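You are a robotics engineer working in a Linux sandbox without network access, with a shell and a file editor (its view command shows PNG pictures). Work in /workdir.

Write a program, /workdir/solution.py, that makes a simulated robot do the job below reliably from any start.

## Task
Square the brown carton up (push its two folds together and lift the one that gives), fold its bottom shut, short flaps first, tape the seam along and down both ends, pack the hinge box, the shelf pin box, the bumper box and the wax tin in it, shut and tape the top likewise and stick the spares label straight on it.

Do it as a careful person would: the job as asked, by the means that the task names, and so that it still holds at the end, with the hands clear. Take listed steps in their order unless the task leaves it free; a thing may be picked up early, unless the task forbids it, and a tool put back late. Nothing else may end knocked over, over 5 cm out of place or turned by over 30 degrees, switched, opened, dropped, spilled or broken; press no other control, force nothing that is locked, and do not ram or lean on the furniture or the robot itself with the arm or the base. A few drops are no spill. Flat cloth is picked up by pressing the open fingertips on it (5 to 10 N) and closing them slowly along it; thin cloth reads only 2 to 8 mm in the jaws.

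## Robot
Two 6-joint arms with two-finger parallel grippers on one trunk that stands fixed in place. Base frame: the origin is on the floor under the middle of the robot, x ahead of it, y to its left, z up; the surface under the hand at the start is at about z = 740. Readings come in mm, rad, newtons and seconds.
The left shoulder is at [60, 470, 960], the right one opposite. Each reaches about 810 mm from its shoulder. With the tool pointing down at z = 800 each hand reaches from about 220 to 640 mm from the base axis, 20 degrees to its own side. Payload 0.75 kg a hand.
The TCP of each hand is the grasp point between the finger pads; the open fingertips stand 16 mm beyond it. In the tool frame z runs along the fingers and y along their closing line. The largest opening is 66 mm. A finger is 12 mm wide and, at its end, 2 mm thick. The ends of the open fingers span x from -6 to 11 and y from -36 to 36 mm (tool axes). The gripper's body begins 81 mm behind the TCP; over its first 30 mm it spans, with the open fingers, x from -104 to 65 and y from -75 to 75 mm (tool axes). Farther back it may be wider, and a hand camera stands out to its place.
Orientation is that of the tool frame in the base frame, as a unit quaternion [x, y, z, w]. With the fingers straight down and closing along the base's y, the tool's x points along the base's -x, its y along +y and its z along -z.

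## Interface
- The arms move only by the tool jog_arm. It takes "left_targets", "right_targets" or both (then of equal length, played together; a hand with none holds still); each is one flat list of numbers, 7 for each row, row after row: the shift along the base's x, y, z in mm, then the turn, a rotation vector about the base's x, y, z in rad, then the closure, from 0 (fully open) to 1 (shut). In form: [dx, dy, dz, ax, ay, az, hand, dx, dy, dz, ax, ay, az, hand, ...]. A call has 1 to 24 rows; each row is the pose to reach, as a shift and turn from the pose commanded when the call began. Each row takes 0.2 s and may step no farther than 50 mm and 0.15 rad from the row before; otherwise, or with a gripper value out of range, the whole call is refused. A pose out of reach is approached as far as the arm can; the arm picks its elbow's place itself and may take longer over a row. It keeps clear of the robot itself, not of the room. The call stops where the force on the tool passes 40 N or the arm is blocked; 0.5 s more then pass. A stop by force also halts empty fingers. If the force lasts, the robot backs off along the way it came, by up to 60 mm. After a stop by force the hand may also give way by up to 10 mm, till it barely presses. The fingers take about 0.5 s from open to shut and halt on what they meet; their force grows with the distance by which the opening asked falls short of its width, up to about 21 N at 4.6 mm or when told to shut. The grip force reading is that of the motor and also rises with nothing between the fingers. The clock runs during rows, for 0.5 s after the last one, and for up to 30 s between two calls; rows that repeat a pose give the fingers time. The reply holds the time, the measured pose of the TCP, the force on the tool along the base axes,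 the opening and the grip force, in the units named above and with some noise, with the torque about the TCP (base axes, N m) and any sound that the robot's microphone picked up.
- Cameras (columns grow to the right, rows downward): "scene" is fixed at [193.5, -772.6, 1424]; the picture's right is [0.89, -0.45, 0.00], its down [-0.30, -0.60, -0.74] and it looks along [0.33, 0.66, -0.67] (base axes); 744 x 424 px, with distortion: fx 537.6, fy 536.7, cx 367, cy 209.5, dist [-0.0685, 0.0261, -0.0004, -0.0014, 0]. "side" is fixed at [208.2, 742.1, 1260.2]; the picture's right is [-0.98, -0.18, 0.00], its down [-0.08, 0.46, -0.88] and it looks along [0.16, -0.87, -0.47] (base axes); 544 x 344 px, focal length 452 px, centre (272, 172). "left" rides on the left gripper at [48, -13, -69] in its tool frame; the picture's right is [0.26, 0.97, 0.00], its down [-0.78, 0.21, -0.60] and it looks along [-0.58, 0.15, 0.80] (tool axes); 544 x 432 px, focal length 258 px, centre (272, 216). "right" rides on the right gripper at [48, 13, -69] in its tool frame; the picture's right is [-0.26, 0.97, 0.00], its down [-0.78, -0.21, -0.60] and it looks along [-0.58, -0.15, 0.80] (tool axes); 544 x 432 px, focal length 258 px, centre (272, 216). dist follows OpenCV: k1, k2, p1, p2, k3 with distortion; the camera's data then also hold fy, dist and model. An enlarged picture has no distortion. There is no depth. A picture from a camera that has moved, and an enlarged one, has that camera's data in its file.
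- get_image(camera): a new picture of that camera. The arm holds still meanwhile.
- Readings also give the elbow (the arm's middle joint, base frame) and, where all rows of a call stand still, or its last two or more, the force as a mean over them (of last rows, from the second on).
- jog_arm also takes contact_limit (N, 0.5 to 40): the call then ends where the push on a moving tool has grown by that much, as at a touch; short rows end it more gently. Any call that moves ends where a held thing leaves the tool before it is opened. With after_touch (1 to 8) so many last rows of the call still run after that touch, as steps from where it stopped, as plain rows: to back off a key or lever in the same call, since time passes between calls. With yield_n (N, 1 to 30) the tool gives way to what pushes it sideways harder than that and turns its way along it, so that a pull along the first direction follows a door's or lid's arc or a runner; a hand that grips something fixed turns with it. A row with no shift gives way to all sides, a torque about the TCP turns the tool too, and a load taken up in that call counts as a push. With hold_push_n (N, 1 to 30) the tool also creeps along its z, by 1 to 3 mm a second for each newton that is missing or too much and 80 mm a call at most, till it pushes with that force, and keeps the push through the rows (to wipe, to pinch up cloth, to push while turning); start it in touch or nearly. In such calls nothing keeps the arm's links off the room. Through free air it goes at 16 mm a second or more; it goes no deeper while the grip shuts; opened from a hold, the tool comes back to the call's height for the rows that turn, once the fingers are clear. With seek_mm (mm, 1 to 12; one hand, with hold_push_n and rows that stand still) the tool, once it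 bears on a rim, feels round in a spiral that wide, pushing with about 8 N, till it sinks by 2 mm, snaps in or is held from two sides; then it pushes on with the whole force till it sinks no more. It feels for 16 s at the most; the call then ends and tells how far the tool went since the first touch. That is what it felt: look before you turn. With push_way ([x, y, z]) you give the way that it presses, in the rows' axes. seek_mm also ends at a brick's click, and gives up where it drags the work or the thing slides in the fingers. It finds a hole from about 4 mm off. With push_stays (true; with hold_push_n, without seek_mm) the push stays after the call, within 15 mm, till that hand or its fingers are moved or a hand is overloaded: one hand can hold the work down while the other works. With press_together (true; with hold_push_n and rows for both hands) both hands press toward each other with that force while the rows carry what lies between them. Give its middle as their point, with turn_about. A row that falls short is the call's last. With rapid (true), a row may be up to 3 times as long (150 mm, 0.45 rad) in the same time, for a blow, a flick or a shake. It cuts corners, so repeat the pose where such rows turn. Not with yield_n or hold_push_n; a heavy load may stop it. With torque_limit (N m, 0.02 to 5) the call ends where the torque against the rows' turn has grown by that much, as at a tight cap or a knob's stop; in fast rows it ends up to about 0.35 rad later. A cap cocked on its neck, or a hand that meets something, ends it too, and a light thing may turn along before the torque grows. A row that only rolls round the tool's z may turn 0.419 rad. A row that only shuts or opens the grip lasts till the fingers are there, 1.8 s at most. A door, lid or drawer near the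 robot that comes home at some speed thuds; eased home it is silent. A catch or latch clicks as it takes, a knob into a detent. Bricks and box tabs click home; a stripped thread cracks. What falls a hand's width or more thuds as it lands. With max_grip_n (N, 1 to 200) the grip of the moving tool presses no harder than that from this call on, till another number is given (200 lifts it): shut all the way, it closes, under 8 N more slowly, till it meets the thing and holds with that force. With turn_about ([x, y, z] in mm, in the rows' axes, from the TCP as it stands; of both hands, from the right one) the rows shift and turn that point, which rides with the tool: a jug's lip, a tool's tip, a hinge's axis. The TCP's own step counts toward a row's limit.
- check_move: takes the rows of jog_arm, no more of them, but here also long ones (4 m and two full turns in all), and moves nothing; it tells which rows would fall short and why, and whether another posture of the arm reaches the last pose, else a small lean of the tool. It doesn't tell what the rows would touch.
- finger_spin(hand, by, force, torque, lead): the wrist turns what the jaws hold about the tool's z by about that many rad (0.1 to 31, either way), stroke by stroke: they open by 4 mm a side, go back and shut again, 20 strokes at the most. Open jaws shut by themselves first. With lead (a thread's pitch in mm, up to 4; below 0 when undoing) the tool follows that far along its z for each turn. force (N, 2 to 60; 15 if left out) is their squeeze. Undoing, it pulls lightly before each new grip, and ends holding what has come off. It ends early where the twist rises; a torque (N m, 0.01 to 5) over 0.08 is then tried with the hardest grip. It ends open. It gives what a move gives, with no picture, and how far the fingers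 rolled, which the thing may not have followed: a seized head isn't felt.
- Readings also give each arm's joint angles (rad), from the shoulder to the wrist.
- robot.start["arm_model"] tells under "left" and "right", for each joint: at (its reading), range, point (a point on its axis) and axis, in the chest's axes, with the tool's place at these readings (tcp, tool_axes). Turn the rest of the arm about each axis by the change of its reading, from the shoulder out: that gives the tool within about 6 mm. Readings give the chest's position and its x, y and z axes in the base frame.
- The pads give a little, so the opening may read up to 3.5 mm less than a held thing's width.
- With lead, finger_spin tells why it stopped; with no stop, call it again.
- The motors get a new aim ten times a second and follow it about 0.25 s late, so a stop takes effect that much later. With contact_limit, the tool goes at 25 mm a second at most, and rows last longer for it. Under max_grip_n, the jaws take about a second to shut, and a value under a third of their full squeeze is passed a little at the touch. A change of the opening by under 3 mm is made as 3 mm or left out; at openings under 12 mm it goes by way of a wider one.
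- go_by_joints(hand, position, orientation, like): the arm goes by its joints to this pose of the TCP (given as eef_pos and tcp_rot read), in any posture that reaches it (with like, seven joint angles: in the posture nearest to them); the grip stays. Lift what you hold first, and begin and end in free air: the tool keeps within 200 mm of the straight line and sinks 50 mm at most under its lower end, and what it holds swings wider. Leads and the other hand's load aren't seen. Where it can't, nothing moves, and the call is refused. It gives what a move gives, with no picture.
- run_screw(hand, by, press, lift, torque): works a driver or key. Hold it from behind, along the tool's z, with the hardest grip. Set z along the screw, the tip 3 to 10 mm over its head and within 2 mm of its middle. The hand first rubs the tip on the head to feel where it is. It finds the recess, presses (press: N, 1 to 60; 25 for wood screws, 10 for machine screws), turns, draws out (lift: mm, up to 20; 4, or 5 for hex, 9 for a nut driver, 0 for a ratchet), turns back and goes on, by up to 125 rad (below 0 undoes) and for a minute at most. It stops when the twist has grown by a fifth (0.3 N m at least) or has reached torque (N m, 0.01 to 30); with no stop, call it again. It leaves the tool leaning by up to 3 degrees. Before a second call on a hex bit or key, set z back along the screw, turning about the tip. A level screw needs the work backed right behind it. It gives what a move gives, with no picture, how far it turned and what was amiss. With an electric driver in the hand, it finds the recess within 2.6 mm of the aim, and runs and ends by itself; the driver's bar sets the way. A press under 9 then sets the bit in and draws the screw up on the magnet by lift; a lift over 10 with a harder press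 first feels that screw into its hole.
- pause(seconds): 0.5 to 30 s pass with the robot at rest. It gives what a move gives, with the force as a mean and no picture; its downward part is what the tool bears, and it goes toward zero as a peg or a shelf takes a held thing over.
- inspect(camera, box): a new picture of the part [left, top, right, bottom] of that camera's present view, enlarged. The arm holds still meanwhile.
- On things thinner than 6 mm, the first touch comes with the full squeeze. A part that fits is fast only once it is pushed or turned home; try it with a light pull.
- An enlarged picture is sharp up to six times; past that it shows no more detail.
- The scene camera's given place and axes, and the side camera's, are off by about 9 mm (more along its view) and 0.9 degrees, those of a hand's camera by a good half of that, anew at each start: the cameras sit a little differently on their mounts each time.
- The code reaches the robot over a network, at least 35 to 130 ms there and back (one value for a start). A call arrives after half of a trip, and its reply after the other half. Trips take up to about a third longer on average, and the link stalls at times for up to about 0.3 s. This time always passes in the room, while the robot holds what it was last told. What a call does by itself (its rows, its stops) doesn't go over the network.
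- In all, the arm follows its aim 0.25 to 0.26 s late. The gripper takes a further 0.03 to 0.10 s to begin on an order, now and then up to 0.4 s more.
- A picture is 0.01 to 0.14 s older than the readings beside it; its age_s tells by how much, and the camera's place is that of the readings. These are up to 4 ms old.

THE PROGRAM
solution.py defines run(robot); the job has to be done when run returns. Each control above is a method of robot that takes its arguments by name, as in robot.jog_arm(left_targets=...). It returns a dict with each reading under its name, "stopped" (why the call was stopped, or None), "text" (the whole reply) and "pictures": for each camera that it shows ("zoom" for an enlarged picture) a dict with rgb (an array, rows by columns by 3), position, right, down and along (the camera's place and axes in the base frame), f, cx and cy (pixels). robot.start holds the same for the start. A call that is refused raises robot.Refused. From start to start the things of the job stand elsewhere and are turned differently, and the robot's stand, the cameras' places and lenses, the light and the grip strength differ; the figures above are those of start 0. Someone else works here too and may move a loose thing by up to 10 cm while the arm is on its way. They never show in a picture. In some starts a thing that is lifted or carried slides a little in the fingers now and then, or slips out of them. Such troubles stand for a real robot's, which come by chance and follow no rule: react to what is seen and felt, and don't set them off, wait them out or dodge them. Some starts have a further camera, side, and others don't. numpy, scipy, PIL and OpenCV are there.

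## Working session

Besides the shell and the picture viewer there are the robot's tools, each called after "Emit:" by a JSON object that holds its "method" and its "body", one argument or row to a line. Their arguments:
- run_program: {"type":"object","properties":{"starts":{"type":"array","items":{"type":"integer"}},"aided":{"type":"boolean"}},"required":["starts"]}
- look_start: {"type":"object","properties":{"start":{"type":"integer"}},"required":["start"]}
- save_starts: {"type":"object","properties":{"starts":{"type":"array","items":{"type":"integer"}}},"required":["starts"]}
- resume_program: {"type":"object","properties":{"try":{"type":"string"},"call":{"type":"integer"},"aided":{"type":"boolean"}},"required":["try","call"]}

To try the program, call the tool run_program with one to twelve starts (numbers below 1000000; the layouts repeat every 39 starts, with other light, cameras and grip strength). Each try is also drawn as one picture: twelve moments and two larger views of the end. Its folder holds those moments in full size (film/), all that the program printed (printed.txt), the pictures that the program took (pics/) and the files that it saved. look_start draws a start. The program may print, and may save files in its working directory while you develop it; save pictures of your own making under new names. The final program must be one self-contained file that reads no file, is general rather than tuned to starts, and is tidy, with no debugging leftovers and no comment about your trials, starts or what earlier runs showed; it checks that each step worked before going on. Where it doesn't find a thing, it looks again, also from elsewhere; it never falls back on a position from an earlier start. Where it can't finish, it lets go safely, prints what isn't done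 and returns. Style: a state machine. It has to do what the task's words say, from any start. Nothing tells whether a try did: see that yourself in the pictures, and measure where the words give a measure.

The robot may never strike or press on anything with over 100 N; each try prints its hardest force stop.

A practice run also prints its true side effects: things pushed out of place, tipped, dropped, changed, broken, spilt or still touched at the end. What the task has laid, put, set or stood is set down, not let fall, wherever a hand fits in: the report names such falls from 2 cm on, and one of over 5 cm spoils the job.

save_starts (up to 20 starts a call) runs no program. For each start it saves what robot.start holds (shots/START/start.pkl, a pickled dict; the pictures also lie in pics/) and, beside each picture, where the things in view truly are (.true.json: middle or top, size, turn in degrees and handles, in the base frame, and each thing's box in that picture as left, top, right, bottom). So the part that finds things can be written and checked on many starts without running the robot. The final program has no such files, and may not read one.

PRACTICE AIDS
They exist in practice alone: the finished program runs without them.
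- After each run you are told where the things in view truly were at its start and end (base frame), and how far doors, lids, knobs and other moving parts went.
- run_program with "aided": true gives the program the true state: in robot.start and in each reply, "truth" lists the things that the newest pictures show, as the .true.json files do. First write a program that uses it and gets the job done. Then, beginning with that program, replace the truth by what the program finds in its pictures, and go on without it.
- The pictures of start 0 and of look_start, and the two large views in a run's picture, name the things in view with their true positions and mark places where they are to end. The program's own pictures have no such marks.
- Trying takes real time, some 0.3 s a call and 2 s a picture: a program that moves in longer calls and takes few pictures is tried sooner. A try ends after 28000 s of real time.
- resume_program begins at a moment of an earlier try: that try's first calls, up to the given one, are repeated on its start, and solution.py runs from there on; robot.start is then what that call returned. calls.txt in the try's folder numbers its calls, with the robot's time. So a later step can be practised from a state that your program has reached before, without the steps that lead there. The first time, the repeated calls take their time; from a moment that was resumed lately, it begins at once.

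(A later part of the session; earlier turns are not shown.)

```bash
cd /workdir; ls; wc src/*; cat src/a_core.py
```

```text
ana.py
ba.py
bak
cal
cal.pkl
design.py
dev.py
dry.py
e.py
e0.py
e1.py
fit.py
gen.py
idn.py
lay.py
lay2.py
lg.py
lib0.py
lr.sh
mk.sh
mont.py
off.py
pics
plot.py
runs
sfm.py
sh.sh
shots
sm.py
solution.py
src
start0
sub.py
t.py
t1.py
t2.py
v
   376   2013  15246 src/a_core.py
   276   1700  13573 src/b_vision.py
   309   2063  15582 src/c_world.py
   132    715   6035 src/d_worker.py
   235   1334  11776 src/e_prepare.py
   329   2443  18501 src/f_erect.py
   130   1102   7846 src/g_close.py
   133    814   6970 src/h_tape.py
    98    612   5222 src/i_pack.py
    92    528   4545 src/j_label.py
   106    422   4135 src/z_job.py
  2216  13746 109431 total
import copy
import itertools
from collections import Counter, namedtuple

import cv2
import numpy as np
from scipy.spatial.transform import Rotation

LEFT, RIGHT = "left", "right"
HANDS = (LEFT, RIGHT)
SIDE = {LEFT: 1, RIGHT: -1}
TABLE = 740.0


class Failure(Exception):
    """A step did not work."""


# ------------------------------------------------------------------ geometry

def vec(*values):
    return np.array(values, float)


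EX, EY, EZ = np.eye(3)
ZERO = np.zeros(3)
DOWN = np.diag([-1.0, 1.0, -1.0])


def unit(v):
    return np.asarray(v, float) / np.linalg.norm(v)


def turn(rotvec):
    return cv2.Rodrigues(np.asarray(rotvec, float))[0]


def turn_of(matrix):
    return Rotation.from_matrix(matrix).as_rotvec()


def rx(degrees):
    return turn(EX * np.radians(degrees))


def ry(degrees):
    return turn(EY * np.radians(degrees))


def rz(degrees):
    return turn(EZ * np.radians(degrees))


def frame(z, y):
    """Axes with this z and a y as near as can be to the given one."""
    z = unit(z)
    y = unit(y - z * np.dot(y, z))
    return np.column_stack([np.cross(y, z), y, z])


def heading(v):
    return np.degrees(np.arctan2(v[1], v[0]))


def wrap(angle, period=2 * np.pi):
    return (angle + period / 2) % period - period / 2


def blend(a, b, k):
    """The pose at the share k of the way from pose a to pose b."""
    return a[0] + k * (b[0] - a[0]), turn(k * turn_of(b[1] @ a[1].T)) @ a[1]


def apart(a, b):
    """Distance and angle between two poses."""
    return np.linalg.norm(a[0] - b[0]), np.arccos(np.clip((np.trace(a[1].T @ b[1]) - 1) / 2, -1, 1))


def dense(way):
    """A way of poses with more poses in between."""
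    poses = way[:1]
    for a, b in zip(way, way[1:]):
        distance, angle = apart(a, b)
        poses += [blend(a, b, k) for k in np.linspace(0, 1, 2 + int(max(distance / 35, angle / 0.25)))[1:]]
    return poses


def shifted(pose, shift):
    return pose[0] + shift, pose[1]


def lean(back, degrees):
    """Tool axes that lean from upright toward a level direction, with the camera underneath."""
    return frame(-EZ - np.tan(np.radians(degrees)) * back, np.cross(back, EZ))


def tip_at(point, R, x=10.0, y=0.0):
    """The pose with these axes that brings a point of the fingertips' plane to a place."""
    return point - R @ vec(x, y, 16), R


def eye(target, distance, azimuth, tilt, roll=0):
    """The pose from which a hand's camera sees a target from this side, past the fingertips."""
    sight = lean(rz(azimuth) @ EX, tilt) @ rz(roll)
    R = sight @ ry(22)
    return target - distance * sight[:, 2] - R @ vec(48, 0, -69), R


def held(pose, hold):
    """Where the hand is if a thing has this pose; hold is the hand's pose in the thing's frame."""
    return pose[0] + pose[1] @ hold[0], pose[1] @ hold[1]


def closure(opening):
    return float(np.clip(1 - opening / 66, 0, 1))


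def inverse(pose):
    return -pose[1].T @ pose[0], pose[1].T


# ---------------------------------------------------------------------- arms

class Arm:
    """Kinematics, calibration and servo model of one arm.

    Joint vectors are motor readings. The robot's rows refer to the nominal
    chain; `pose` and `solve` refer to the calibrated one."""

    UPPER, FORE, HAND = np.hypot(60, 300), 300.0, 199.7
    LIMITS = np.array([[-3.05, -1.81, 0.55, -3.05, -1.83, -3.05], [3.05, 1.22, 3.0, 3.05, 2.19, 3.05]])
    STIFFNESS = vec(65, 400, 400, 70, 120, 50)
    SAG = vec(0, 0.0023, 0.0023, 0.013, 0.009, 0.006)
    STICTION = vec(0.004, 0.009, 0.007, 0.004, 0.002, 0.004)
    TOOL = np.array([[0.0, 0, 1], [0, 1, 0], [-1, 0, 0]])

    def __init__(self, hand):
        self.hand = hand
        self.sense = -SIDE[hand]
        self.shoulder = vec(60, 470 * SIDE[hand], 960)
        self.errors = np.zeros(18)  # joint offsets, base shift and tilt, camera shift and tilt
        self.q = self.command = self.goal = None
        self.slip = np.zeros(6)
        self.grip = 0.0
        self.load = ZERO
        self.carried = np.zeros((0, 3))  # points on what the hand holds
        self.table_tone = None

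    @property
    def aim(self):
        return self.pose(self.goal)

    def unload(self):
        self.load, self.carried = ZERO, np.zeros((0, 3))

    def chain(self, q):
        """Nominal TCP, tool axes, and each joint's point and axis."""
        s = self.sense
        points, axes, at, R = [], [], self.shoulder, np.eye(3)
        links = ((s * EZ, q[0], ZERO), (EY, q[1], vec(60, 0, 300)), (EY, q[2] - np.pi / 2, self.FORE * EX),
                 (s * EX, q[3], ZERO), (EY, q[4], ZERO), (s * EX, q[5], self.HAND * EX))
        for axis, angle, link in links:
            points.append(at)
            axes.append(R @ axis)
            R = R @ turn(axis * angle)
            at = at + R @ link
        return at, R @ self.TOOL, np.array(points), np.array(axes)

    def pose(self, q=None, errors=None):
        e = self.errors if errors is None else errors
        p, R = self.chain((self.q if q is None else q) + e[:6])[:2]
        tilt = turn(e[9:12])
        return self.shoulder + e[6:9] + tilt @ (p - self.shoulder), tilt @ R

    def solutions(self, p, R):
        """The two wrist postures for a pose; none if it is out of reach."""
        tilt = turn(self.errors[9:12])
        R = tilt.T @ R
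        w = tilt.T @ (p - self.shoulder - self.errors[6:9]) - R[:, 2] * self.HAND
        cos_elbow = (w @ w - self.UPPER ** 2 - self.FORE ** 2) / (2 * self.UPPER * self.FORE)
        if abs(cos_elbow) > 1:
            return []
        elbow, bend, waist = np.arccos(cos_elbow), np.arctan2(60, 300), np.arctan2(w[1], w[0])
        lift = (np.arctan2(np.hypot(w[0], w[1]), w[2]) - bend
                - np.arctan2(self.FORE * np.sin(elbow), self.UPPER + self.FORE * np.cos(elbow)))
        M = (turn(EZ * waist) @ turn(EY * (lift + elbow + bend - np.pi / 2))).T @ R @ self.TOOL.T
        s = self.sense
        return [wrap(vec(s * waist, lift, elbow + bend, s * np.arctan2(k * M[1, 0], -k * M[2, 0]),
                         k * np.arccos(np.clip(M[0, 0], -1, 1)), s * np.arctan2(k * M[0, 1], k * M[0, 2]))
                     - self.errors[:6]) for k in (1, -1)]

    def track(self, poses, q):
        """Joint angles along poses, going on from q without a jump; None if out of reach."""
        out = []
        for p, R in poses:
            options = [q + wrap(s - q) for s in self.solutions(p, R)]
            if not options:
                return None
            q = min(options, key=lambda s: np.abs(s - q).sum())
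            out.append(q)
        return np.array(out)

    def margin(self, Q):
        """How far a joint track stays from the joint limits and from the straight wrist."""
        if Q is None:
            return -9.0
        Q = np.atleast_2d(Q)
        return min((Q - self.LIMITS[0]).min(), (self.LIMITS[1] - Q).min(), np.abs(Q[:, 4]).min() - 0.1)

    def between(self, postures):
        """A joint track through postures, in steps that fit into a row each."""
        track = [postures[0]]
        for a, b in zip(postures, postures[1:]):
            poses = [self.chain(q)[:2] for q in np.linspace(a, b, 7)]
            rows = max(6 * max(d / 42, angle / 0.135) for d, angle in map(apart, poses, poses[1:]))
            track += list(np.linspace(a, b, int(max(rows, np.abs(b - a).max() / 0.2)) + 2)[1:])
        return np.array(track)

    def lead(self, q, force=ZERO):
        """How far the command must run ahead of q against gravity and friction, and to exert a force."""
        p, R, points, axes = self.chain(q)
        elbow, wrist = points[2], points[3]
        masses = ((0.8, (self.shoulder + elbow) / 2, 2), (0.9, (elbow + wrist) / 2, 3), (0.3, wrist, 3),
                  (0.75, p + R @ vec(-15, 0, -110), 6))
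        weight = sum(9.81e-3 * m * np.cross(axes, c - points)[:, 2] * (np.arange(6) < n) for m, c, n in masses)
        push = np.cross(axes, p - points) @ (force + self.load) / 1000
        return self.SAG * weight + self.STICTION * self.slip + push / self.STIFFNESS


class Rig:
    """The robot in the calibrated frame."""

    def __init__(self, robot):
        self.robot = robot
        self.arms = {h: Arm(h) for h in HANDS}
        self.reply = None
        self.read(robot.start)
        for arm in self.arms.values():
            self.rebase(arm)

    def read(self, reply):
        if "left_joint angles" not in reply:
            return reply
        self.reply = reply
        for h, arm in self.arms.items():
            arm.q = np.delete(np.array(reply[h + "_joint angles"], float), 2)
        return reply

    @staticmethod
    def rebase(arm):
        """The hand is free: what it was told follows from where it is."""
        arm.command = arm.q + arm.lead(arm.q)
        arm.goal = arm.q

    def pose(self, hand):
        return self.arms[hand].pose()

    def force(self, hand):
        return np.array(self.reply[hand + "_wrist_force"], float)

    def opening(self, hand):
        return self.reply[hand + "_opening"]

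    def play(self, commands, **options):
        """Send joint commands, equally many for each hand; returns why the robot stopped, if it did."""
        poses = {h: [self.arms[h].chain(q)[:2] for q in [self.arms[h].command, *Q]] for h, Q in commands.items()}
        limit = 2.9 if options.get("rapid") else 0.97
        rows = {h: [] for h in commands}
        for i in range(len(next(iter(commands.values())))):
            gaps = [apart(P[i], P[i + 1]) for P in poses.values()]
            n = max(1, int(np.ceil(max(max(d / 50, a / 0.15) for d, a in gaps) / limit)))
            for h, P in poses.items():
                rows[h] += [blend(P[i], P[i + 1], k / n) for k in range(1, n + 1)]
        origin = {h: P[0] for h, P in poses.items()}
        for first in range(0, len(next(iter(rows.values()))), 24):
            targets = {}
            for h, P in rows.items():
                p0, R0 = origin[h]
                part = P[first:first + 24]
                targets[h + "_targets"] = [float(x) for p, R in part
                                           for x in (*(p - p0), *turn_of(R @ R0.T), self.arms[h].grip)]
                origin[h] = part[-1]
            stopped = self.read(self.robot.jog_arm(**targets, **options))["stopped"]
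            if stopped:
                for h in commands:
                    self.arms[h].command = self.arms[h].goal = self.arms[h].q
                return stopped
        for h, Q in commands.items():
            self.arms[h].command = Q[-1]
        return None

    def follow(self, tracks, forces=None, free=True, rest=1, **options):
        """Run joint tracks. forces: what each hand is to exert, one vector or one for each point of its track."""
        commands = {}
        for h, Q in tracks.items():
            arm = self.arms[h]
            F = np.broadcast_to((forces or {}).get(h, ZERO), (len(Q), 3))
            last, out = arm.goal if forces and h in forces else arm.q, []
            for q, f in zip(Q, F):
                arm.slip, last = np.clip(arm.slip + (q - last) / 0.002, -1, 1), q
                out.append(q + arm.lead(q, f))
            commands[h] = out + out[-1:] * rest
        stopped = self.play(commands, **options)
        for h, Q in tracks.items():
            if not stopped:
                if free and not forces:
                    self.rebase(self.arms[h])
                self.arms[h].goal = Q[-1]
        return stopped

    def move(self, ways, step=35.0, forces=None, **options):
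        """Move in straight lines through waypoints (pose lists of equal length), the hands in step.

        forces: for each hand one vector, or one for the start and one for each waypoint."""
        ways = {h: [self.arms[h].aim, *way] for h, way in ways.items()}
        shares = []
        for i in range(len(next(iter(ways.values()))) - 1):
            gaps = [apart(way[i], way[i + 1]) for way in ways.values()]
            n = max(1, int(np.ceil(max(max(d / step, a / min(0.13, step / 150)) for d, a in gaps))))
            shares += [(i, k / n) for k in range(1, n + 1)]
        tracks, pushes = {}, {}
        for h, way in ways.items():
            arm = self.arms[h]
            tracks[h] = arm.track([blend(way[i], way[i + 1], k) for i, k in shares], arm.q)
            if tracks[h] is None or (tracks[h] < arm.LIMITS[0] - 0.02).any() or (tracks[h] > arm.LIMITS[1] + 0.02).any():
                raise Failure(f"the {h} arm cannot reach {np.round(way[-1][0])}")
            if forces and h in forces:
                F = np.broadcast_to(forces[h], (len(way), 3))
                pushes[h] = np.array([F[i] + k * (F[i + 1] - F[i]) for i, k in shares])
        return self.follow(tracks, pushes, **options)

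    def place(self, goals, within=2.0, tries=2, **options):
        """Bring free hands to poses and correct what is left."""
        for _ in range(tries + 1):
            stopped = self.move({h: [goal] for h, goal in goals.items()}, **options)
            gaps = {h: apart(self.pose(h), goal) for h, goal in goals.items()}
            goals = {h: goal for h, goal in goals.items() if gaps[h][0] > within or gaps[h][1] > within / 100}
            if stopped or not goals:
                return stopped
        return None

    def lift_off(self, shifts, step=15):
        """Stop pressing, so that nothing is dragged along, and then move the hands by shifts from where they are."""
        for h in shifts:
            self.arms[h].goal = self.arms[h].q
        self.move({h: [shifted(self.pose(h), shift) for shift in (ZERO, *way)] for h, way in shifts.items()}, step)

    def sweep(self, routes):
        """Go by the joints through postures, which is for free air only; a straight wrist is passed in one quick row."""
        for _ in range(3):
            for h, arm in ((h, self.arms[h]) for h in routes):
                route = [arm.q, *routes[h]]
                while flips := [i for i in range(1, len(route)) if route[i - 1][4] * route[i][4] < 0]:
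                    before, after = route[flips[0] - 1:flips[0] + 1]
                    near = before + (after - before) * before[4] / (before[4] - after[4])
                    near[4] = 0.21 * np.sign(before[4])
                    self.interpolate({h: [*route[1:flips[0]], near]})
                    self.follow({h: [arm.q - 2 * near[4] * np.eye(6)[4]]}, rapid=True)
                    route = [after, *route[flips[0]:]]
                routes[h] = route[1:]
            self.interpolate(routes)
            routes = {h: route[-1:] for h, route in routes.items() if np.abs(self.arms[h].q - route[-1]).max() > 0.25}
            if not routes:
                return
        raise Failure("an arm did not get to its posture")

    def interpolate(self, routes):
        tracks = {h: self.arms[h].between([self.arms[h].q, *route])[1:] for h, route in routes.items()}
        rows = max(map(len, tracks.values()))
        if self.follow({h: Q[np.minimum(np.arange(rows), len(Q) - 1)] for h, Q in tracks.items()}):
            raise Failure("an arm was stopped on its way")

    def grip(self, closures, **options):
        for h, closure in closures.items():
            self.arms[h].grip = closure
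        return self.play({h: [self.arms[h].command] * 2 for h in closures}, **options)
```

```bash
cd /workdir; cat src/d_worker.py src/e_prepare.py
```

```text
# ------------------------------------------------------- moving among things

class Worker(Rig):
    """The robot with what it knows of the things around it."""

    PARK = vec(0, -0.1, 1.5, 0, 1.75, 0)

    def __init__(self, robot):
        super().__init__(robot)
        self.things = []

    def obstacles(self, *without):
        return [TRUNK, *(box for thing in self.things if thing.place is not None and thing not in without
                         for box in thing.boxes())]

    def other_arm(self, hand):
        arm = self.arms[LEFT if hand == RIGHT else RIGHT]
        return [Box.spanning((-115, 65), (-75, 75), (-240, -60)).moved(*arm.pose()),
                Box.spanning((-25, 20), (-50, 50), (-60, 16)).moved(*arm.pose())]

    def clearance(self, hand, Q, boxes, grip=None):
        """For each posture: how far the hand, its load and the forearm stay from boxes, and the hand's body from the table."""
        arm = self.arms[hand]
        local = np.vstack([arm.carried, finger_points(66 * (1 - (arm.grip if grip is None else grip))), HAND_BODY])
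        hands, forearms = [], []
        for q in Q:
            p, R = arm.pose(q)
            hands.append(p + local @ R.T)
            forearms.append(np.linspace(*arm.chain(q + arm.errors[:6])[2][2:4], 7))
        hands = np.array(hands)
        return np.min([distances(hands, boxes).min(1), distances(np.array(forearms), boxes).min(1) - 45,
                       hands[:, -len(HAND_BODY):, 2].min(1) - TABLE], axis=0)

    def rate(self, hand, way, boxes=(), grip=None, start=None):
        """The best joint track along a way, and a mark: 1 is comfortable, 0 is the limit of what can be done."""
        arm, poses = self.arms[hand], dense(way)
        best = -9.0, None
        for q in arm.solutions(*poses[0]) if start is None else [start]:
            Q = arm.track(poses, q)
            mark = min(arm.margin(Q) / 0.15, 1)
            if mark > 0 and boxes:
                mark = min(mark, self.clearance(hand, Q, boxes, grip).min() / 10)
            mark -= 0.01 * np.abs(q - arm.q).sum()
            if mark > best[0]:
                best = mark, Q
        return best

    def choose(self, options, ways_of, boxes=(), grip=None):
        """The first option that is comfortable for all hands that it gives a way, else the best; and the postures to begin in."""
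        best = -0.1, None, None
        for option in options:
            mark, postures = 1, {}
            for h, way in ways_of(option).items():
                own, Q = self.rate(h, way, boxes, grip)
                mark = min(mark, own)
                if mark <= best[0]:
                    break
                postures[h] = Q[0]
            else:
                best = mark, option, postures
            if mark > 0.85:
                break
        if best[2] is None:
            raise Failure("the hands find no way to do this step")
        return best[1:]

    def raised(self, hand, q, height):
        """A posture above this one, drawn toward the shoulder as far as the reach demands."""
        arm = self.arms[hand]
        p, R = arm.pose(q)
        for back in (0, 40, 80, 120):
            Q = arm.track(dense([(p, R), (p + height * EZ + back * unit((arm.shoulder - p) * (1, 1, 0)), R)]), q)
            if arm.margin(Q) > 0:
                return Q[-1]
        return q

    def route(self, hand, goal):
        """Postures that lead to a goal clear of everything."""
        arm, boxes = self.arms[hand], [TOP, *self.obstacles(), *self.other_arm(hand)]
        wanted = min(22, self.clearance(hand, [arm.q, goal], boxes).min() - 2)
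        best = -np.inf, None
        for up, down, via in ((0, 0, 0), (0, 80, 0), (80, 0, 0), (80, 80, 0), (0, 160, 0), (160, 0, 0), (160, 160, 0),
                              (0, 0, 1), (100, 100, 1), (240, 240, 0), (200, 200, 1)):
            route = [*[self.raised(hand, arm.q, up)] * (up > 0), *[self.PARK] * via,
                     *[self.raised(hand, goal, down)] * (down > 0), goal]
            room = self.clearance(hand, arm.between([arm.q, *route]), boxes).min()
            if room >= wanted:
                return route
            best = max(best, (room, route), key=lambda item: item[0])
        if best[0] < min(0, wanted - 5):
            raise Failure(f"the {hand} arm finds no free way")
        return best[1]

    def travel(self, goals, grip=None):
        """Bring the arms into postures through free air."""
        for h in goals:
            if grip is not None:
                self.arms[h].grip = grip
        if goals:
            self.sweep({h: self.route(h, q) for h, q in goals.items()})

    def view(self, hand):
        return View(self.arms[hand], self.robot.get_image(camera=hand)["pictures"][hand], self.opening(hand))

    def look(self, target, distance, sights):
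        """Pictures of a target; each hand takes the first of its sights (azimuth, tilt) that it can."""
        goals = {}
        for h, options in sights.items():
            options = itertools.product(options, (distance, 0.85 * distance, 1.15 * distance), (0, 180, 90, -90))
            goals |= self.choose(options, lambda o: {h: [eye(target, o[1], *o[0], o[2])]},
                                 [TOP, *self.obstacles(), *self.other_arm(h)], 0)[1]
        self.travel(goals, 0)
        return [self.view(h) for h in sights]

    def park(self, *hands):
        self.travel({h: self.PARK for h in hands if np.abs(self.arms[h].q - self.PARK).max() > 0.1})

    def withdraw(self, hand):
        """Take a hand straight up, if it is down among the things."""
        arm = self.arms[hand]
        height = TABLE + 260 - arm.pose()[0][2]
        if height > 0:
            self.lift_off({hand: []})
            self.move({hand: [arm.pose(self.raised(hand, arm.q, min(height, 130)))]}, 20)

    def heard(self, sound):
        return sum(line.count(sound) for line in self.reply["text"].splitlines() if line.startswith("heard"))

    def wait(self, seconds):
        self.read(self.robot.pause(seconds=seconds))


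# ------------------------------------------------------------ getting ready

class Preparing(Worker):
    """The states that find the things and make room for the carton."""

    SURVEY = {  # postures that show the table from many sides
        LEFT: ((0.75, 0.19, 1.22, 0.4, 1.49, 0.61), (-0.1, 0.23, 2.28, 1.41, 1.31, -0.13),
               (0.34, 0.32, 1.9, 1.64, 0.67, 1.56), (1.36, -0.31, 2.4, -0.98, 0.89, 0.16),
               (1.35, 0.79, 0.96, -0.97, 0.92, 2.54), (1, 0.91, 0.7, -0.27, 0.77, 1.64),
               (1.32, 0.79, 0.99, -0.76, 1.37, 0.74), (0.8, 0.68, 0.88, -0.1, 1.52, -0.93),
               (1.6, 0.86, 0.84, -1.1, 1.68, -2.26), (0.53, 0.13, 1.25, 0.3, 1.77, 0.52)),
        RIGHT: ((0.34, -0.04, 1.48, 0.4, 1.7, 0.28), (-0.42, 0.42, 1.91, 1.5, 1.22, 1.64),
                (0.16, -0.16, 2.52, 1.86, 0.82, 0.3), (0.66, -0.15, 2.5, 1.8, 0.48, -0.72),
                (0.64, 0.06, 2.13, 0.64, 0.36, -1.66), (1.14, 0.82, 0.76, -0.55, 1.58, 0.76),
                (1.31, 0.86, 0.92, -1.05, 1.89, -0.25), (1.28, 0.84, 0.9, -1.21, 1.63, -2.04),
                (1.03, 0.83, 0.79, -0.67, 1.3, -2.56), (-0.06, -0.06, 1.47, 0.05, 1.88, -0.06))}

    def __init__(self, robot):
        super().__init__(robot)
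        self.flat, self.carton, self.feeder, self.label, self.gun = Flat(), Carton(), Feeder(), Label(), Gun()
        self.goods = [Good("hinge box", "blue", 100, 52, 40), Good("wax tin", "yellow", 54, 54, 34, True),
                      Good("shelf pin box", "red", 70, 45, 30), Good("bumper box", "green", 75, 48, 25)]
        self.things = [self.flat, self.carton, self.feeder, self.gun, *self.goods]
        self.views, self.points, self.table = [], None, None
        self.failures, self.progress = Counter(), None
        self.tape = np.zeros(len(Carton.PIECES), bool)
        self.pressed = np.zeros(len(Carton.PIECES))  # from 2 on, a piece counts as taped even if it does not look so
        self.former = None  # the carton as it was before it was turned
        self.packed = []
        self.carrying = None  # the hand, the good, the hold, and where the good was taken
        self.bench = self.station = None  # where the carton is squared up, and where it stands to be shut

    def calibrate(self):
        """Look at the table from many postures, and work the errors of the arms out."""
        self.park(*HANDS)
        change = len(self.views) * vec(0.003, -0.002, 0, 0, 0, 0.003)
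        for h in HANDS:
            for q in self.SURVEY[h]:
                self.sweep({h: [vec(*q) + change]})
                self.views.append(self.view(h))
            self.sweep({h: [self.PARK]})
        self.points = calibrate(self.views)
        for h, arm in self.arms.items():
            arm.table_tone = table_tone([view for view in self.views if view.arm is arm])
        return self.survey

    def survey(self):
        self.table = Table(self.views)
        overviews = [self.views[i] for i in (0, 9, -10, -1)]
        things = [self.flat, self.feeder, self.gun, *self.goods]
        for thing in things:
            if not (thing.search(overviews, self.table) or thing.search(self.views, self.table)):
                self.find(thing)
        level(self.arms.values(), self.points, [self.flat, self.feeder, *self.goods])
        for view in self.views:
            view.settle()
        self.table = Table(self.views)
        for thing in things:
            thing.refit(overviews)
        self.views = []
        return self.lay_out

    def find(self, thing):
        """Look for a thing all over the table, from one place after another."""
        views = []
        for i in (0, 9, 5, 6):
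            for h in HANDS:
                self.park(LEFT if h == RIGHT else RIGHT)
                self.travel({h: vec(*self.SURVEY[h][i])}, 0)
                views.append(self.view(h))
            if thing.search(views, self.table):
                return
        raise Failure(f"the {thing.name} is not to be found")

    def confirm(self, thing, view):
        """Bring a thing's place up to date from a close view; False if it is no longer about where it was."""
        before = thing.place
        if not (thing.refit([view]) or thing.search([view], self.table, near=130)):
            self.find(thing)
            return False
        return np.linalg.norm((thing.place - before)[:2]) < 20

    # Moving the goods

    def holds(self, good):
        """Poses of the hand in a good's frame, the upright ones first."""
        for pitch, roll in ((0, 0), (17, 0), (-17, 0), (30, 0), (-27, 0), (43, 0), (17, 12), (17, -12), (35, 12), (35, -12)):
            for yaw in range(0, 360, 30 if good.is_round else 180):
                R = rz(yaw) @ rx(roll) @ lean(-EX, pitch)
                lowest = (finger_points(good.size[1]) @ R.T)[:, 2].min()
                yield max(good.size[2] - 12, 5 - lowest) * EZ, R

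    def approach(self, good, hold, place=None):
        grasp = held(good.pose(place), hold)
        return [shifted(grasp, 130 * unit(EZ - grasp[1][:, 2])), shifted(grasp, (good.size[2] + 8) * EZ), grasp]

    def take(self, hand, good, hold):
        """Grip a good that the hand hovers over."""
        arm, (_, above, grasp) = self.arms[hand], self.approach(good, hold)
        arm.grip = closure(good.size[1] + 18)
        self.place({hand: above}, 1.5)
        self.place({hand: grasp}, 2.5, 1, step=15)
        self.grip({hand: 1}, max_grip_n=16)
        if not self.has(hand, good) or apart(self.pose(hand), grasp)[0] > 8:
            self.grip({hand: 0})
            self.move({hand: [above]})
            raise Failure(f"the {good.name} is not in the grip")
        arm.load, arm.carried = 1.2 * EZ, (good.bulk[0].points(25) - hold[0]) @ hold[1]
        self.carrying, good.place = (hand, good, hold, good.place), None

    def has(self, hand, good):
        return -5 < self.opening(hand) - good.size[1] < 5

    def carry(self, way, step):
        """Move the hand that holds a good, and make sure that it still does."""
        hand, good, _, origin = self.carrying
        self.move({hand: way}, step)
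        if not self.has(hand, good):
            self.arms[hand].unload()
            self.carrying, good.place = None, origin
            self.grip({hand: 0}, max_grip_n=200)
            self.withdraw(hand)
            self.find(good)
            raise Failure(f"the {good.name} slipped out of the grip")

    def let_go(self, place, way):
        """Open the hand on its good, which stands at a place, and draw it back along a way."""
        hand, good, *_ = self.carrying
        self.arms[hand].unload()
        self.carrying, good.place = None, vec(*place)
        self.move({hand: [self.arms[hand].aim]}, free=False)
        self.grip({hand: closure(good.size[1] + 10)}, max_grip_n=200)
        self.move({hand: way}, step=25)

    def carriage(self, good, hold, place, height):
        """The way from where a good is to a place on the table."""
        start, end = held(good.pose(), hold), held(good.pose(place), hold)
        return [start, shifted(start, height * EZ), shifted(end, height * EZ), end]

    def plan_transfer(self, hand, good, places):
        """A hold, a place and a carrying height that bring a good to the first of these places that works."""
        arm, boxes = self.arms[hand], self.obstacles(good, self.flat)
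        grip, best = closure(good.size[1] + 18), (0, None)
        for hold in self.holds(good):
            mark, Q = self.rate(hand, self.approach(good, hold), boxes, grip)
            if mark <= best[0]:
                continue
            for place in places:
                way = self.carriage(good, hold, place, 0)
                path = np.linspace(good.bulk[0].moved(*good.pose()).points(25), good.boxes(place)[0].points(25), 12)
                height = next(z for z in (12, 28, 52, 88) if z == 88 or distances(path + z * EZ, self.obstacles(good)).min() > 8)
                way = self.carriage(good, hold, place, height)
                both = min(mark, self.rate(hand, way, boxes, closure(good.size[1] + 12), Q[-1])[0])
                if both > best[0]:
                    best = both, (hold, place, height, Q[0])
                if both > min(0.8, mark - 0.1):
                    break
            if best[0] > 0.7:
                break
        return best[1]

    def transfer(self, hand, good, places):
        """Move a good to one of these places; False if this hand cannot."""
        for _ in range(3):
            plan = self.plan_transfer(hand, good, places)
            if not plan:
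                return False
            hold, place, height, q = plan
            self.make_way(hand)
            self.travel({hand: q}, 0)
            if self.confirm(good, self.view(hand)):
                break
        else:
            raise Failure(f"the {good.name} does not stay in its place")
        way = self.carriage(good, hold, place, height)
        self.take(hand, good, hold)
        self.carry(way[1:3], 25)
        self.set_down(place)
        return True

    def set_down(self, place):
        hand, good, hold, _ = self.carrying
        *away, down = self.approach(good, hold, place)
        self.place({hand: down}, 2.5, 1, step=12)
        self.let_go(place, away[::-1])
        if not good.refit([self.view(hand)]):
            self.find(good)

    def put_back(self):
        """Take the good that is being carried back to where it was."""
        hand, good, hold, origin = self.carrying
        self.withdraw(hand)
        self.travel(self.choose([0], lambda _: {hand: self.approach(good, hold, origin)})[1])
        self.carry(self.approach(good, hold, origin)[1:2], 25)
        self.set_down(origin)

    def make_way(self, hand):
        """Get the other hand out of the way."""
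        self.park(LEFT if hand == RIGHT else RIGHT)

    def free_places(self, good, xs, ys, yaws, room=()):
        """Places on the table where a good fits with room for the fingers, the nearest first."""
        boxes, found = [*self.obstacles(good), *room], []
        reach = good.bulk[0].points(25)
        for place in corners(xs, ys, yaws):
            p, R = good.pose(place)
            if (self.table.inside(p + 0.8 * reach @ R.T).min() > 0 and distances(p + reach @ R.T, boxes).min() > 10
                    and distances(p + corners((-15, 15), (-good.size[1] / 2, good.size[1] / 2), (20,)) @ R.T, boxes).min() > 24):
                found.append(place)
        return sorted(found, key=lambda place: np.linalg.norm((place - good.place)[:2])
                      + 0.3 * abs(wrap(place[2] - good.place[2], 360)))

    def work_room(self):
        """The part of the table that the carton and the hands need."""
        fold = Box.spanning((-150, 150), (-206, 275), (0, 100))
        return [Box.spanning((0, self.station[0] + 175), (-500, 85), (TABLE, TABLE + 100)),
                *(fold.moved(*self.flat.pose(place)) for place in (self.flat.place, self.bench))]

    def clear(self):
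        """Set the goods aside that are in the way."""
        room = self.work_room()
        crowding = [good for good in self.goods if distances(good.boxes()[0].points(15), room).min() < 0]
        if not crowding:
            return self.drag
        for good in sorted(crowding, key=lambda good: -good.place[1]):
            yaws = [good.place[2]] if good.is_round else range(0, 360, 30)
            places = self.free_places(good, np.arange(220, 500, 15), np.arange(110, 440, 15), yaws, room)
            if self.transfer(LEFT, good, places[:40]):
                return self.clear
        for good in crowding:
            if self.transfer(RIGHT, good, self.free_places(good, np.arange(280, 400, 15), (0, 20, 40), range(0, 360, 30))):
                return self.clear
        raise Failure("no room is to be made for the carton")
```

```bash
cd /workdir; cat src/z_job.py dev.py e0.py mk.sh sh.sh sub.py
```

```text
# --------------------------------------------------------------------- the job

class Job(Labelling):
    """The state machine. A state does one step and returns the next state; most return to `assess`."""

    MOST_STEPS, MOST_FAILURES = 150, 6

    def work(self):
        state = self.calibrate
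        for _ in range(self.MOST_STEPS):
            state = self.step(state)
            if state is None:
                return
            if max(self.failures.values(), default=0) >= self.MOST_FAILURES:
                break
        self.give_up()

    def step(self, state):
        try:
            return state()
        except (Failure, self.robot.Refused) as failure:
            print(f"{state.__name__}: {failure}")
            self.failures[state.__name__] += 1
            self.progress = None
            return self.recover

    def assess(self):
        """Go on with the step that the carton needs. If that is the one just done, it has not worked."""
        state = self.needed()
        progress = state, len(self.packed), self.carton.place is not None and self.carton.place[2] < -45
        if progress == self.progress:
            self.failures[state.__name__] += 1
        self.progress = progress
        return state

    def needed(self):
        carton = self.carton
        if self.bench is None:
            return self.lay_out
        if self.flat.place is not None:
            return self.clear
        if self.label.stuck:
            return self.finish
        views = self.see_carton()
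        if carton.lying:
            return self.stand if carton.floored or carton.shear > 79 else self.square
        if carton.place[2] < -45:
            return self.spin
        if (np.abs(carton.place - (*self.station, 0)) > (16, 16, 6)).any() and self.failures["shift"] < 2:
            return self.shift
        self.failures["shift"] = 0
        if carton.floored and self.unpacked():
            return self.flare if carton.long.max() > -30 else self.pack
        if carton.long.min() < 78:
            return self.fold_short if carton.short.min() < 85 else self.fold_long
        self.tape = carton.taped(views) | (self.pressed >= 2)
        if not self.tape[:9].all():
            return self.hold_seam
        if not self.tape.all():
            return self.spin
        return self.fetch_label if carton.floored else self.roll

    def recover(self):
        """After a failure: put down what the hands hold, take them out of the work, and go on from what is to be seen."""
        if self.views or self.table is None:
            return self.calibrate
        if self.gun.hold is not None:
            self.withdraw(RIGHT)
            return self.return_gun
        if self.label.hold is not None:
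            self.withdraw(RIGHT)
            return self.stick_label
        if self.carrying:
            self.put_back()
        self.grip(dict.fromkeys(HANDS, 0.6), max_grip_n=200)
        for h in HANDS:
            self.withdraw(h)
        return self.assess

    def finish(self):
        """Make sure that the label lies on the carton, and take the hands away."""
        skew = self.label_skew()
        self.park(*HANDS)
        print(f"The carton is packed, taped and labelled; the label is {abs(skew):.0f} degrees off the seam.")

    def give_up(self):
        """Put down what can be put down, take the hands away, and say what is left."""
        def park():
            self.park(*HANDS)

        if self.step(self.recover) == self.return_gun:
            self.step(self.return_gun)
        self.step(park)
        carton = self.carton
        done = {"squaring the carton up": carton.place is not None and carton.shear > 79,
                "shutting and taping the bottom": carton.floored or self.tape.all(),
                **{f"packing the {good.name}": good in self.packed for good in self.goods},
                "shutting and taping the top": not self.unpacked() and carton.long.min() > 78 and self.tape.all(),
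                "sticking the label on": False}
        print("Not done:", ", ".join(step for step in done if not done[step]))


def run(robot):
    Job(robot).work()


import pickle,time,os
np.set_printoptions(precision=1,suppress=True,linewidth=220)
_log=[]
def print(*a):
    if LOUD: __import__('builtins').print(*a); return
    if not _log: _log.append(open('log.txt','w'))
    _log[0].write(' '.join(map(str,a))+'\n'); _log[0].flush()
LOUD=__name__=='solution' and 'dry' in ''.join(__import__('sys').argv[:1]) or __import__('sys').argv[:1]==['x']
class Counted:
    def __init__(s,robot,n): s.r,s.n,s.start,s.Refused,s.truth,s.fresh,s.clock=robot,n,robot.start,robot.Refused,{},set(),0
    def __getattr__(s,k):
        f=getattr(s.r,k)
        def g(**a):
            r=f(**a); s.n+=1; s.clock=r.get('clock',s.clock)
            if r.get('truth'): s.fresh={t['name'] for t in r['truth']}; s.truth.update({t['name']:t for t in r['truth']})
            if r.get('stopped'): print('  #%d STOP'%s.n,r['stopped'][:130])
            for l in r.get('text','').split('\n'):
                if l.startswith('heard'): print('  #%d'%s.n,l[:90])
            return r
        return g
def part(b,n): return b.robot.truth.get('brown carton '+n)
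def cstate(b):
    o=[]
    for n,t in sorted(b.robot.truth.items()):
        if n not in b.robot.fresh: continue
        if n=='brown carton' and t['tilt']%90>2 and t['tilt']%90<88: o.append('tilt%.0f'%t['tilt'])
        elif n.startswith('brown carton') and 'now' in t and (n.endswith('left wall') or abs(t['now'])>2.5 and 'flap' in n): o.append(''.join(w[0] if w!='bottom' else 'B' for w in n.split()[2:])+f"={t['now']:.0f}")
    try:
        l,r=vec(*part(b,'left wall')['centre']),vec(*part(b,'right wall')['centre'])
        if l[1]<r[1]: l,r=r,l
        o.insert(0,'c%s y%.1f'%(((l+r)/2).round().astype(int).tolist(),heading(l-r)-90))
    except TypeError: pass
    return ' '.join(o)
def pr(b,tag='',hs=HANDS,extra=''):
    print('  #%d'%b.robot.n,tag,*['%s%s F%s'%(h[0],(b.pose(h)[0]).round().astype(int).tolist(),b.force(h).round().astype(int).tolist()) for h in hs],cstate(b),extra)
TRUE={'tape gun':'red tape gun'}
def compare(b,thing):
    t=b.robot.truth.get(TRUE.get(thing.name,thing.name))
    if thing.name=='flat carton' and 'brown carton' in b.robot.truth:
        t=dict(b.robot.truth['brown carton']); a=np.radians(t['yaw']); t['centre']=vec(*t['centre'])+85*vec(np.cos(a),np.sin(a),0)
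    if t is None or thing.place is None: return '%s %s'%(thing.name,thing.place)
    return '%s %s err %s %.0f'%(thing.name.split()[0],thing.place.round().astype(int).tolist(),(thing.place[:2]-t['centre'][:2]).round(1),0 if len(thing.yaws)==1 else wrap(thing.place[2]-t['yaw'],90))
def unfold(b,views):
    "the right wall, top and left wall of a shut carton, rectified from each view"
    c=b.carton
    if c.lying or c.long.min()<75: return
    S=np.arange(-230,230.); X=np.arange(-95,95.); p,R=c.pose()
    g=np.dstack(np.broadcast_arrays(X[:,None],np.clip(S,-123.8,123.8)[None],52.5-np.maximum(abs(S)-123.8,0)[None]))
    print('   taped',''.join('.#'[int(k)] for k in c.taped(views)))
    im=np.vstack([v.from_above(v.rgb,p+g@R.T) for v in views]); im[:5,10::20]=255
    cv2.imwrite('top_%d.png'%b.robot.n,im[...,::-1])
def dump(name,views,*rest):
    views=[copy.copy(v) for v in views]
    for v in views: v.shares,v.known,v.lit=None,{},None
    pickle.dump((views,*rest),open(name,'wb'))
class Dev(Job):
    VERBOSE=()
    def see_carton(s,*a,**k):
        c0=copy.copy(s.carton),s.former; look=s.look; s.look=lambda *a,**k:(setattr(s,'last',look(*a,**k)) or s.last)
        try: v=super().see_carton(*a,**k); unfold(s,v); return v
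        finally:
            del s.look; dump('see_%d.pkl'%s.robot.n,s.last,c0,s.table,cstate(s))
            c=s.carton; print('  #%d seen'%s.robot.n,c.place,'sh %.0f'%c.shear,c.short.round(),c.long.round(),np.round(getattr(s,'marks',0),2).tolist(),'| true',cstate(s))
    def pack(s):
        g=s.unpacked()[0]
        try: return super().pack()
        finally:
            if g in s.packed: print('  packed',compare(s,g),s.robot.truth[g.name]['centre'],s.robot.truth[g.name].get('tilt'))
    def stick_label(s):
        try: return super().stick_label()
        finally: print('  label in hand',getattr(s.label,'debug',0),s.robot.truth.get('spares label'))
    def confirm(s,thing,view):
        r=super().confirm(thing,view); print('  #%d confirm'%s.robot.n,r,compare(s,thing)); return r
    def check_gun(s):
        v=s.view; s.view=lambda h:(s.kept.append(v(h)) or s.kept[-1]); s.kept=[]
        try: super().check_gun()
        finally:
            del s.view; t=s.robot.truth.get('red tape gun')
            if t and s.kept:
                p,R=held(s.pose(RIGHT),inverse(s.gun.hand())); print('  #%d hold'%s.robot.n,s.gun.hold,'centre err',p+R@vec(0,0,29)-t['centre'],'tilt %.0f/%.0f yaw %.0f/%.0f'%(np.degrees(np.arccos(R[2,2])),t['tilt'],heading(R[:,0]),t['yaw']))
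                pickle.dump((s.kept[-1],t,s.gun.hold),open('gun_%d.pkl'%s.robot.n,'wb'))
            s.kept=[]
    def move(s,ways,*a,**k):
        r=super().move(ways,*a,**k)
        if s.now in s.VERBOSE: pr(s,'',list(ways))
        return r
class Any(pickle.Unpickler):
    def find_class(s,m,n): return globals()[n] if m in('<run_path>','solution') else super().find_class(m,n)
def register():
    import sys,types
    sys.modules.setdefault(__name__,types.ModuleType(__name__)).__dict__.update(globals())
def defaults(b):
    register()
    f=Job(type('R',(),{'start':b.reply})())
    for k,v in f.__dict__.items(): b.__dict__.setdefault(k,v)
    for n in ('carton','gun','feeder'):
        for k,v in getattr(f,n).__dict__.items(): getattr(b,n).__dict__.setdefault(k,v)
def start(robot,ck=None):
    if ck:
        import glob
        n,state,d=Any(open(glob.glob('/workdir/runs/%s*/ck_%s.pkl'%ck)[0],'rb')).load()
        b=Dev.__new__(Dev); b.__dict__.update(d); b.robot=Counted(robot,n); b.read(robot.start); defaults(b)
        if robot.start.get('truth'): b.robot.truth={t['name']:t for t in robot.start['truth']}
        return b,getattr(b,state)
    register(); b=Dev(Counted(robot,0)); return b,b.calibrate
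def save(b,state):
    d={k:v for k,v in b.__dict__.items() if k not in('robot','last')}; d['reply']={k:v for k,v in d['reply'].items() if k!='pictures'}
    pickle.dump((b.robot.n,state.__name__,d),open('ck_%d.pkl'%b.robot.n,'wb'))
def drive(b,state,stop=(),most=110,catch=True):
    while state and (most:=most-1)>=0:
        b.now=state.__name__
        if b.now not in('calibrate','survey'): save(b,state)
        print('== #%d t=%.0f cpu %.0f %s'%(b.robot.n,b.robot.clock,time.process_time(),b.now))
        if b.now in stop: break
        if b.now=='lay_out': print('  ',' | '.join(compare(b,t) for t in b.things if t is not b.carton),'front',b.table.front)
        state=b.step(state) if catch else state()
        if max(b.failures.values(),default=0)>=b.MOST_FAILURES: b.give_up(); break
        if b.now=='lay_out': print('   station',b.station,'bench',b.bench)
def surveyed(robot):
    "skip the calibration on a start that has one on file"
    import glob
    for f in glob.glob('/workdir/v/sv*.pkl'):
        n,state,d=Any(open(f,'rb')).load()
        if np.abs(vec(*d['reply']['left_joint angles'])-robot.start['left_joint angles']).max()<.01 and np.abs(vec(*d['reply']['right_joint angles'])-robot.start['right_joint angles']).max()<.01:
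            b=Dev.__new__(Dev); b.__dict__.update(d); b.robot=Counted(robot,0); b.read(robot.start); b.now=''; defaults(b)
            for a in b.arms.values(): b.rebase(a)
            b.park(*HANDS); return b,b.lay_out
def true_gun(b):
    "true roller place in the true carton's frame, slant and cant"
    from scipy.optimize import least_squares
    t=b.robot.truth['red tape gun']; c=vec(*t['centre']); h=vec(*t['handles'][0])-c
    p0,R0=held(b.pose(RIGHT),inverse(b.gun.hand()))
    def res(r):
        R=turn(r)@R0
        return [*(R@vec(-86.5,-18,0)*0+R@HV-h),(np.degrees(np.arccos(R[2,2]))-t['tilt'])*1.5,*(r*2)]
    R=turn(least_squares(res,ZERO).x)@R0
    C,yaw=true_carton(b); Y=rz(yaw); Rc=Y.T@R
    return (c+R@(Gun.ROLLER-vec(0,0,29))-C)@Y-52.5*EZ,np.degrees(np.arctan2(Rc[1,0],-Rc[2,0])),np.degrees(np.arcsin(Rc[2,2])),np.degrees(np.arcsin(Rc[1,2]))
HV=vec(-94,-18,0)
def true_carton(b):
    "true centre and yaw of a standing carton from the parts in view"
    T=b.robot.truth; best=None
    for p,q,o in (('',' back wall',0),(' left wall',' right wall',90),(' front bottom flap',' back bottom flap',0),(' front top flap',' back top flap',0),(' left bottom flap',' right bottom flap',90)):
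        p,q='brown carton'+p,'brown carton'+q
        if p in T and q in T and (best is None or not best[0]) and abs(T[p].get('now',0)-T[q].get('now',0))*('flap' in p)<4:
            u,w=vec(*T[p]['centre']),vec(*T[q]['centre']); f=p in b.robot.fresh and q in b.robot.fresh
            if best is None or f: best=f,(u+w)/2,wrap(heading(u-w)-o,180)
    if best is None: return b.carton.pose()[0],b.carton.place[2]
    best[1][2]=b.carton.pose()[0][2]
    return best[1:]
def prg(b,tag=''):
    p,R=held(b.pose(RIGHT),inverse(b.gun.hand())); c,Y=b.carton.pose(); tr,s,cant,toe=true_gun(b)
    print('  #%d'%b.robot.n,tag,'est',((p+R@Gun.ROLLER-c)@Y-52.5*EZ).round(),'true',tr.round(),'s%.0f c%.0f t%.0f'%(s,cant,toe),'F',b.force(RIGHT).round(),b.force(LEFT).round()[2],true_carton(b)[0][:2],'%.1f'%true_carton(b)[1])
def run(robot):
    b,s=start(robot)
    drive(b,s,most=95)
    print('END failures',dict(+b.failures))
#!/bin/bash
cat src/*.py dev.py e.py > solution.py; date +%T
#!/bin/bash
# sh.sh RUN START FROM TO [WIDTH]
f=/workdir/runs/$1_start$2/log.txt; [ -f $f ] || f=/workdir/runs/$1_start$2/printed.txt
awk -v a=$3 -v b=$4 '{ if (match($0,/#[0-9]+/)) n=substr($0,RSTART+1,RLENGTH-1)+0; if (n>=a && n<=b) print }' $f | grep -v "heard: rip\|assess$" | sed 's/ t=[0-9]* cpu [0-9]*//; s/(the readings.*//' | cut -c1-${5:-150}
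def sub(f,a,b,n=1):
    f=f if '.' in f else __import__('glob').glob('/workdir/src/%s*.py'%f)[0]
    s=open(f).read(); assert s.count(a)>=1,(f,a); assert n!=1 or s.count(a)==1,('many',f,a); open(f,'w').write(s.replace(a,b))
```

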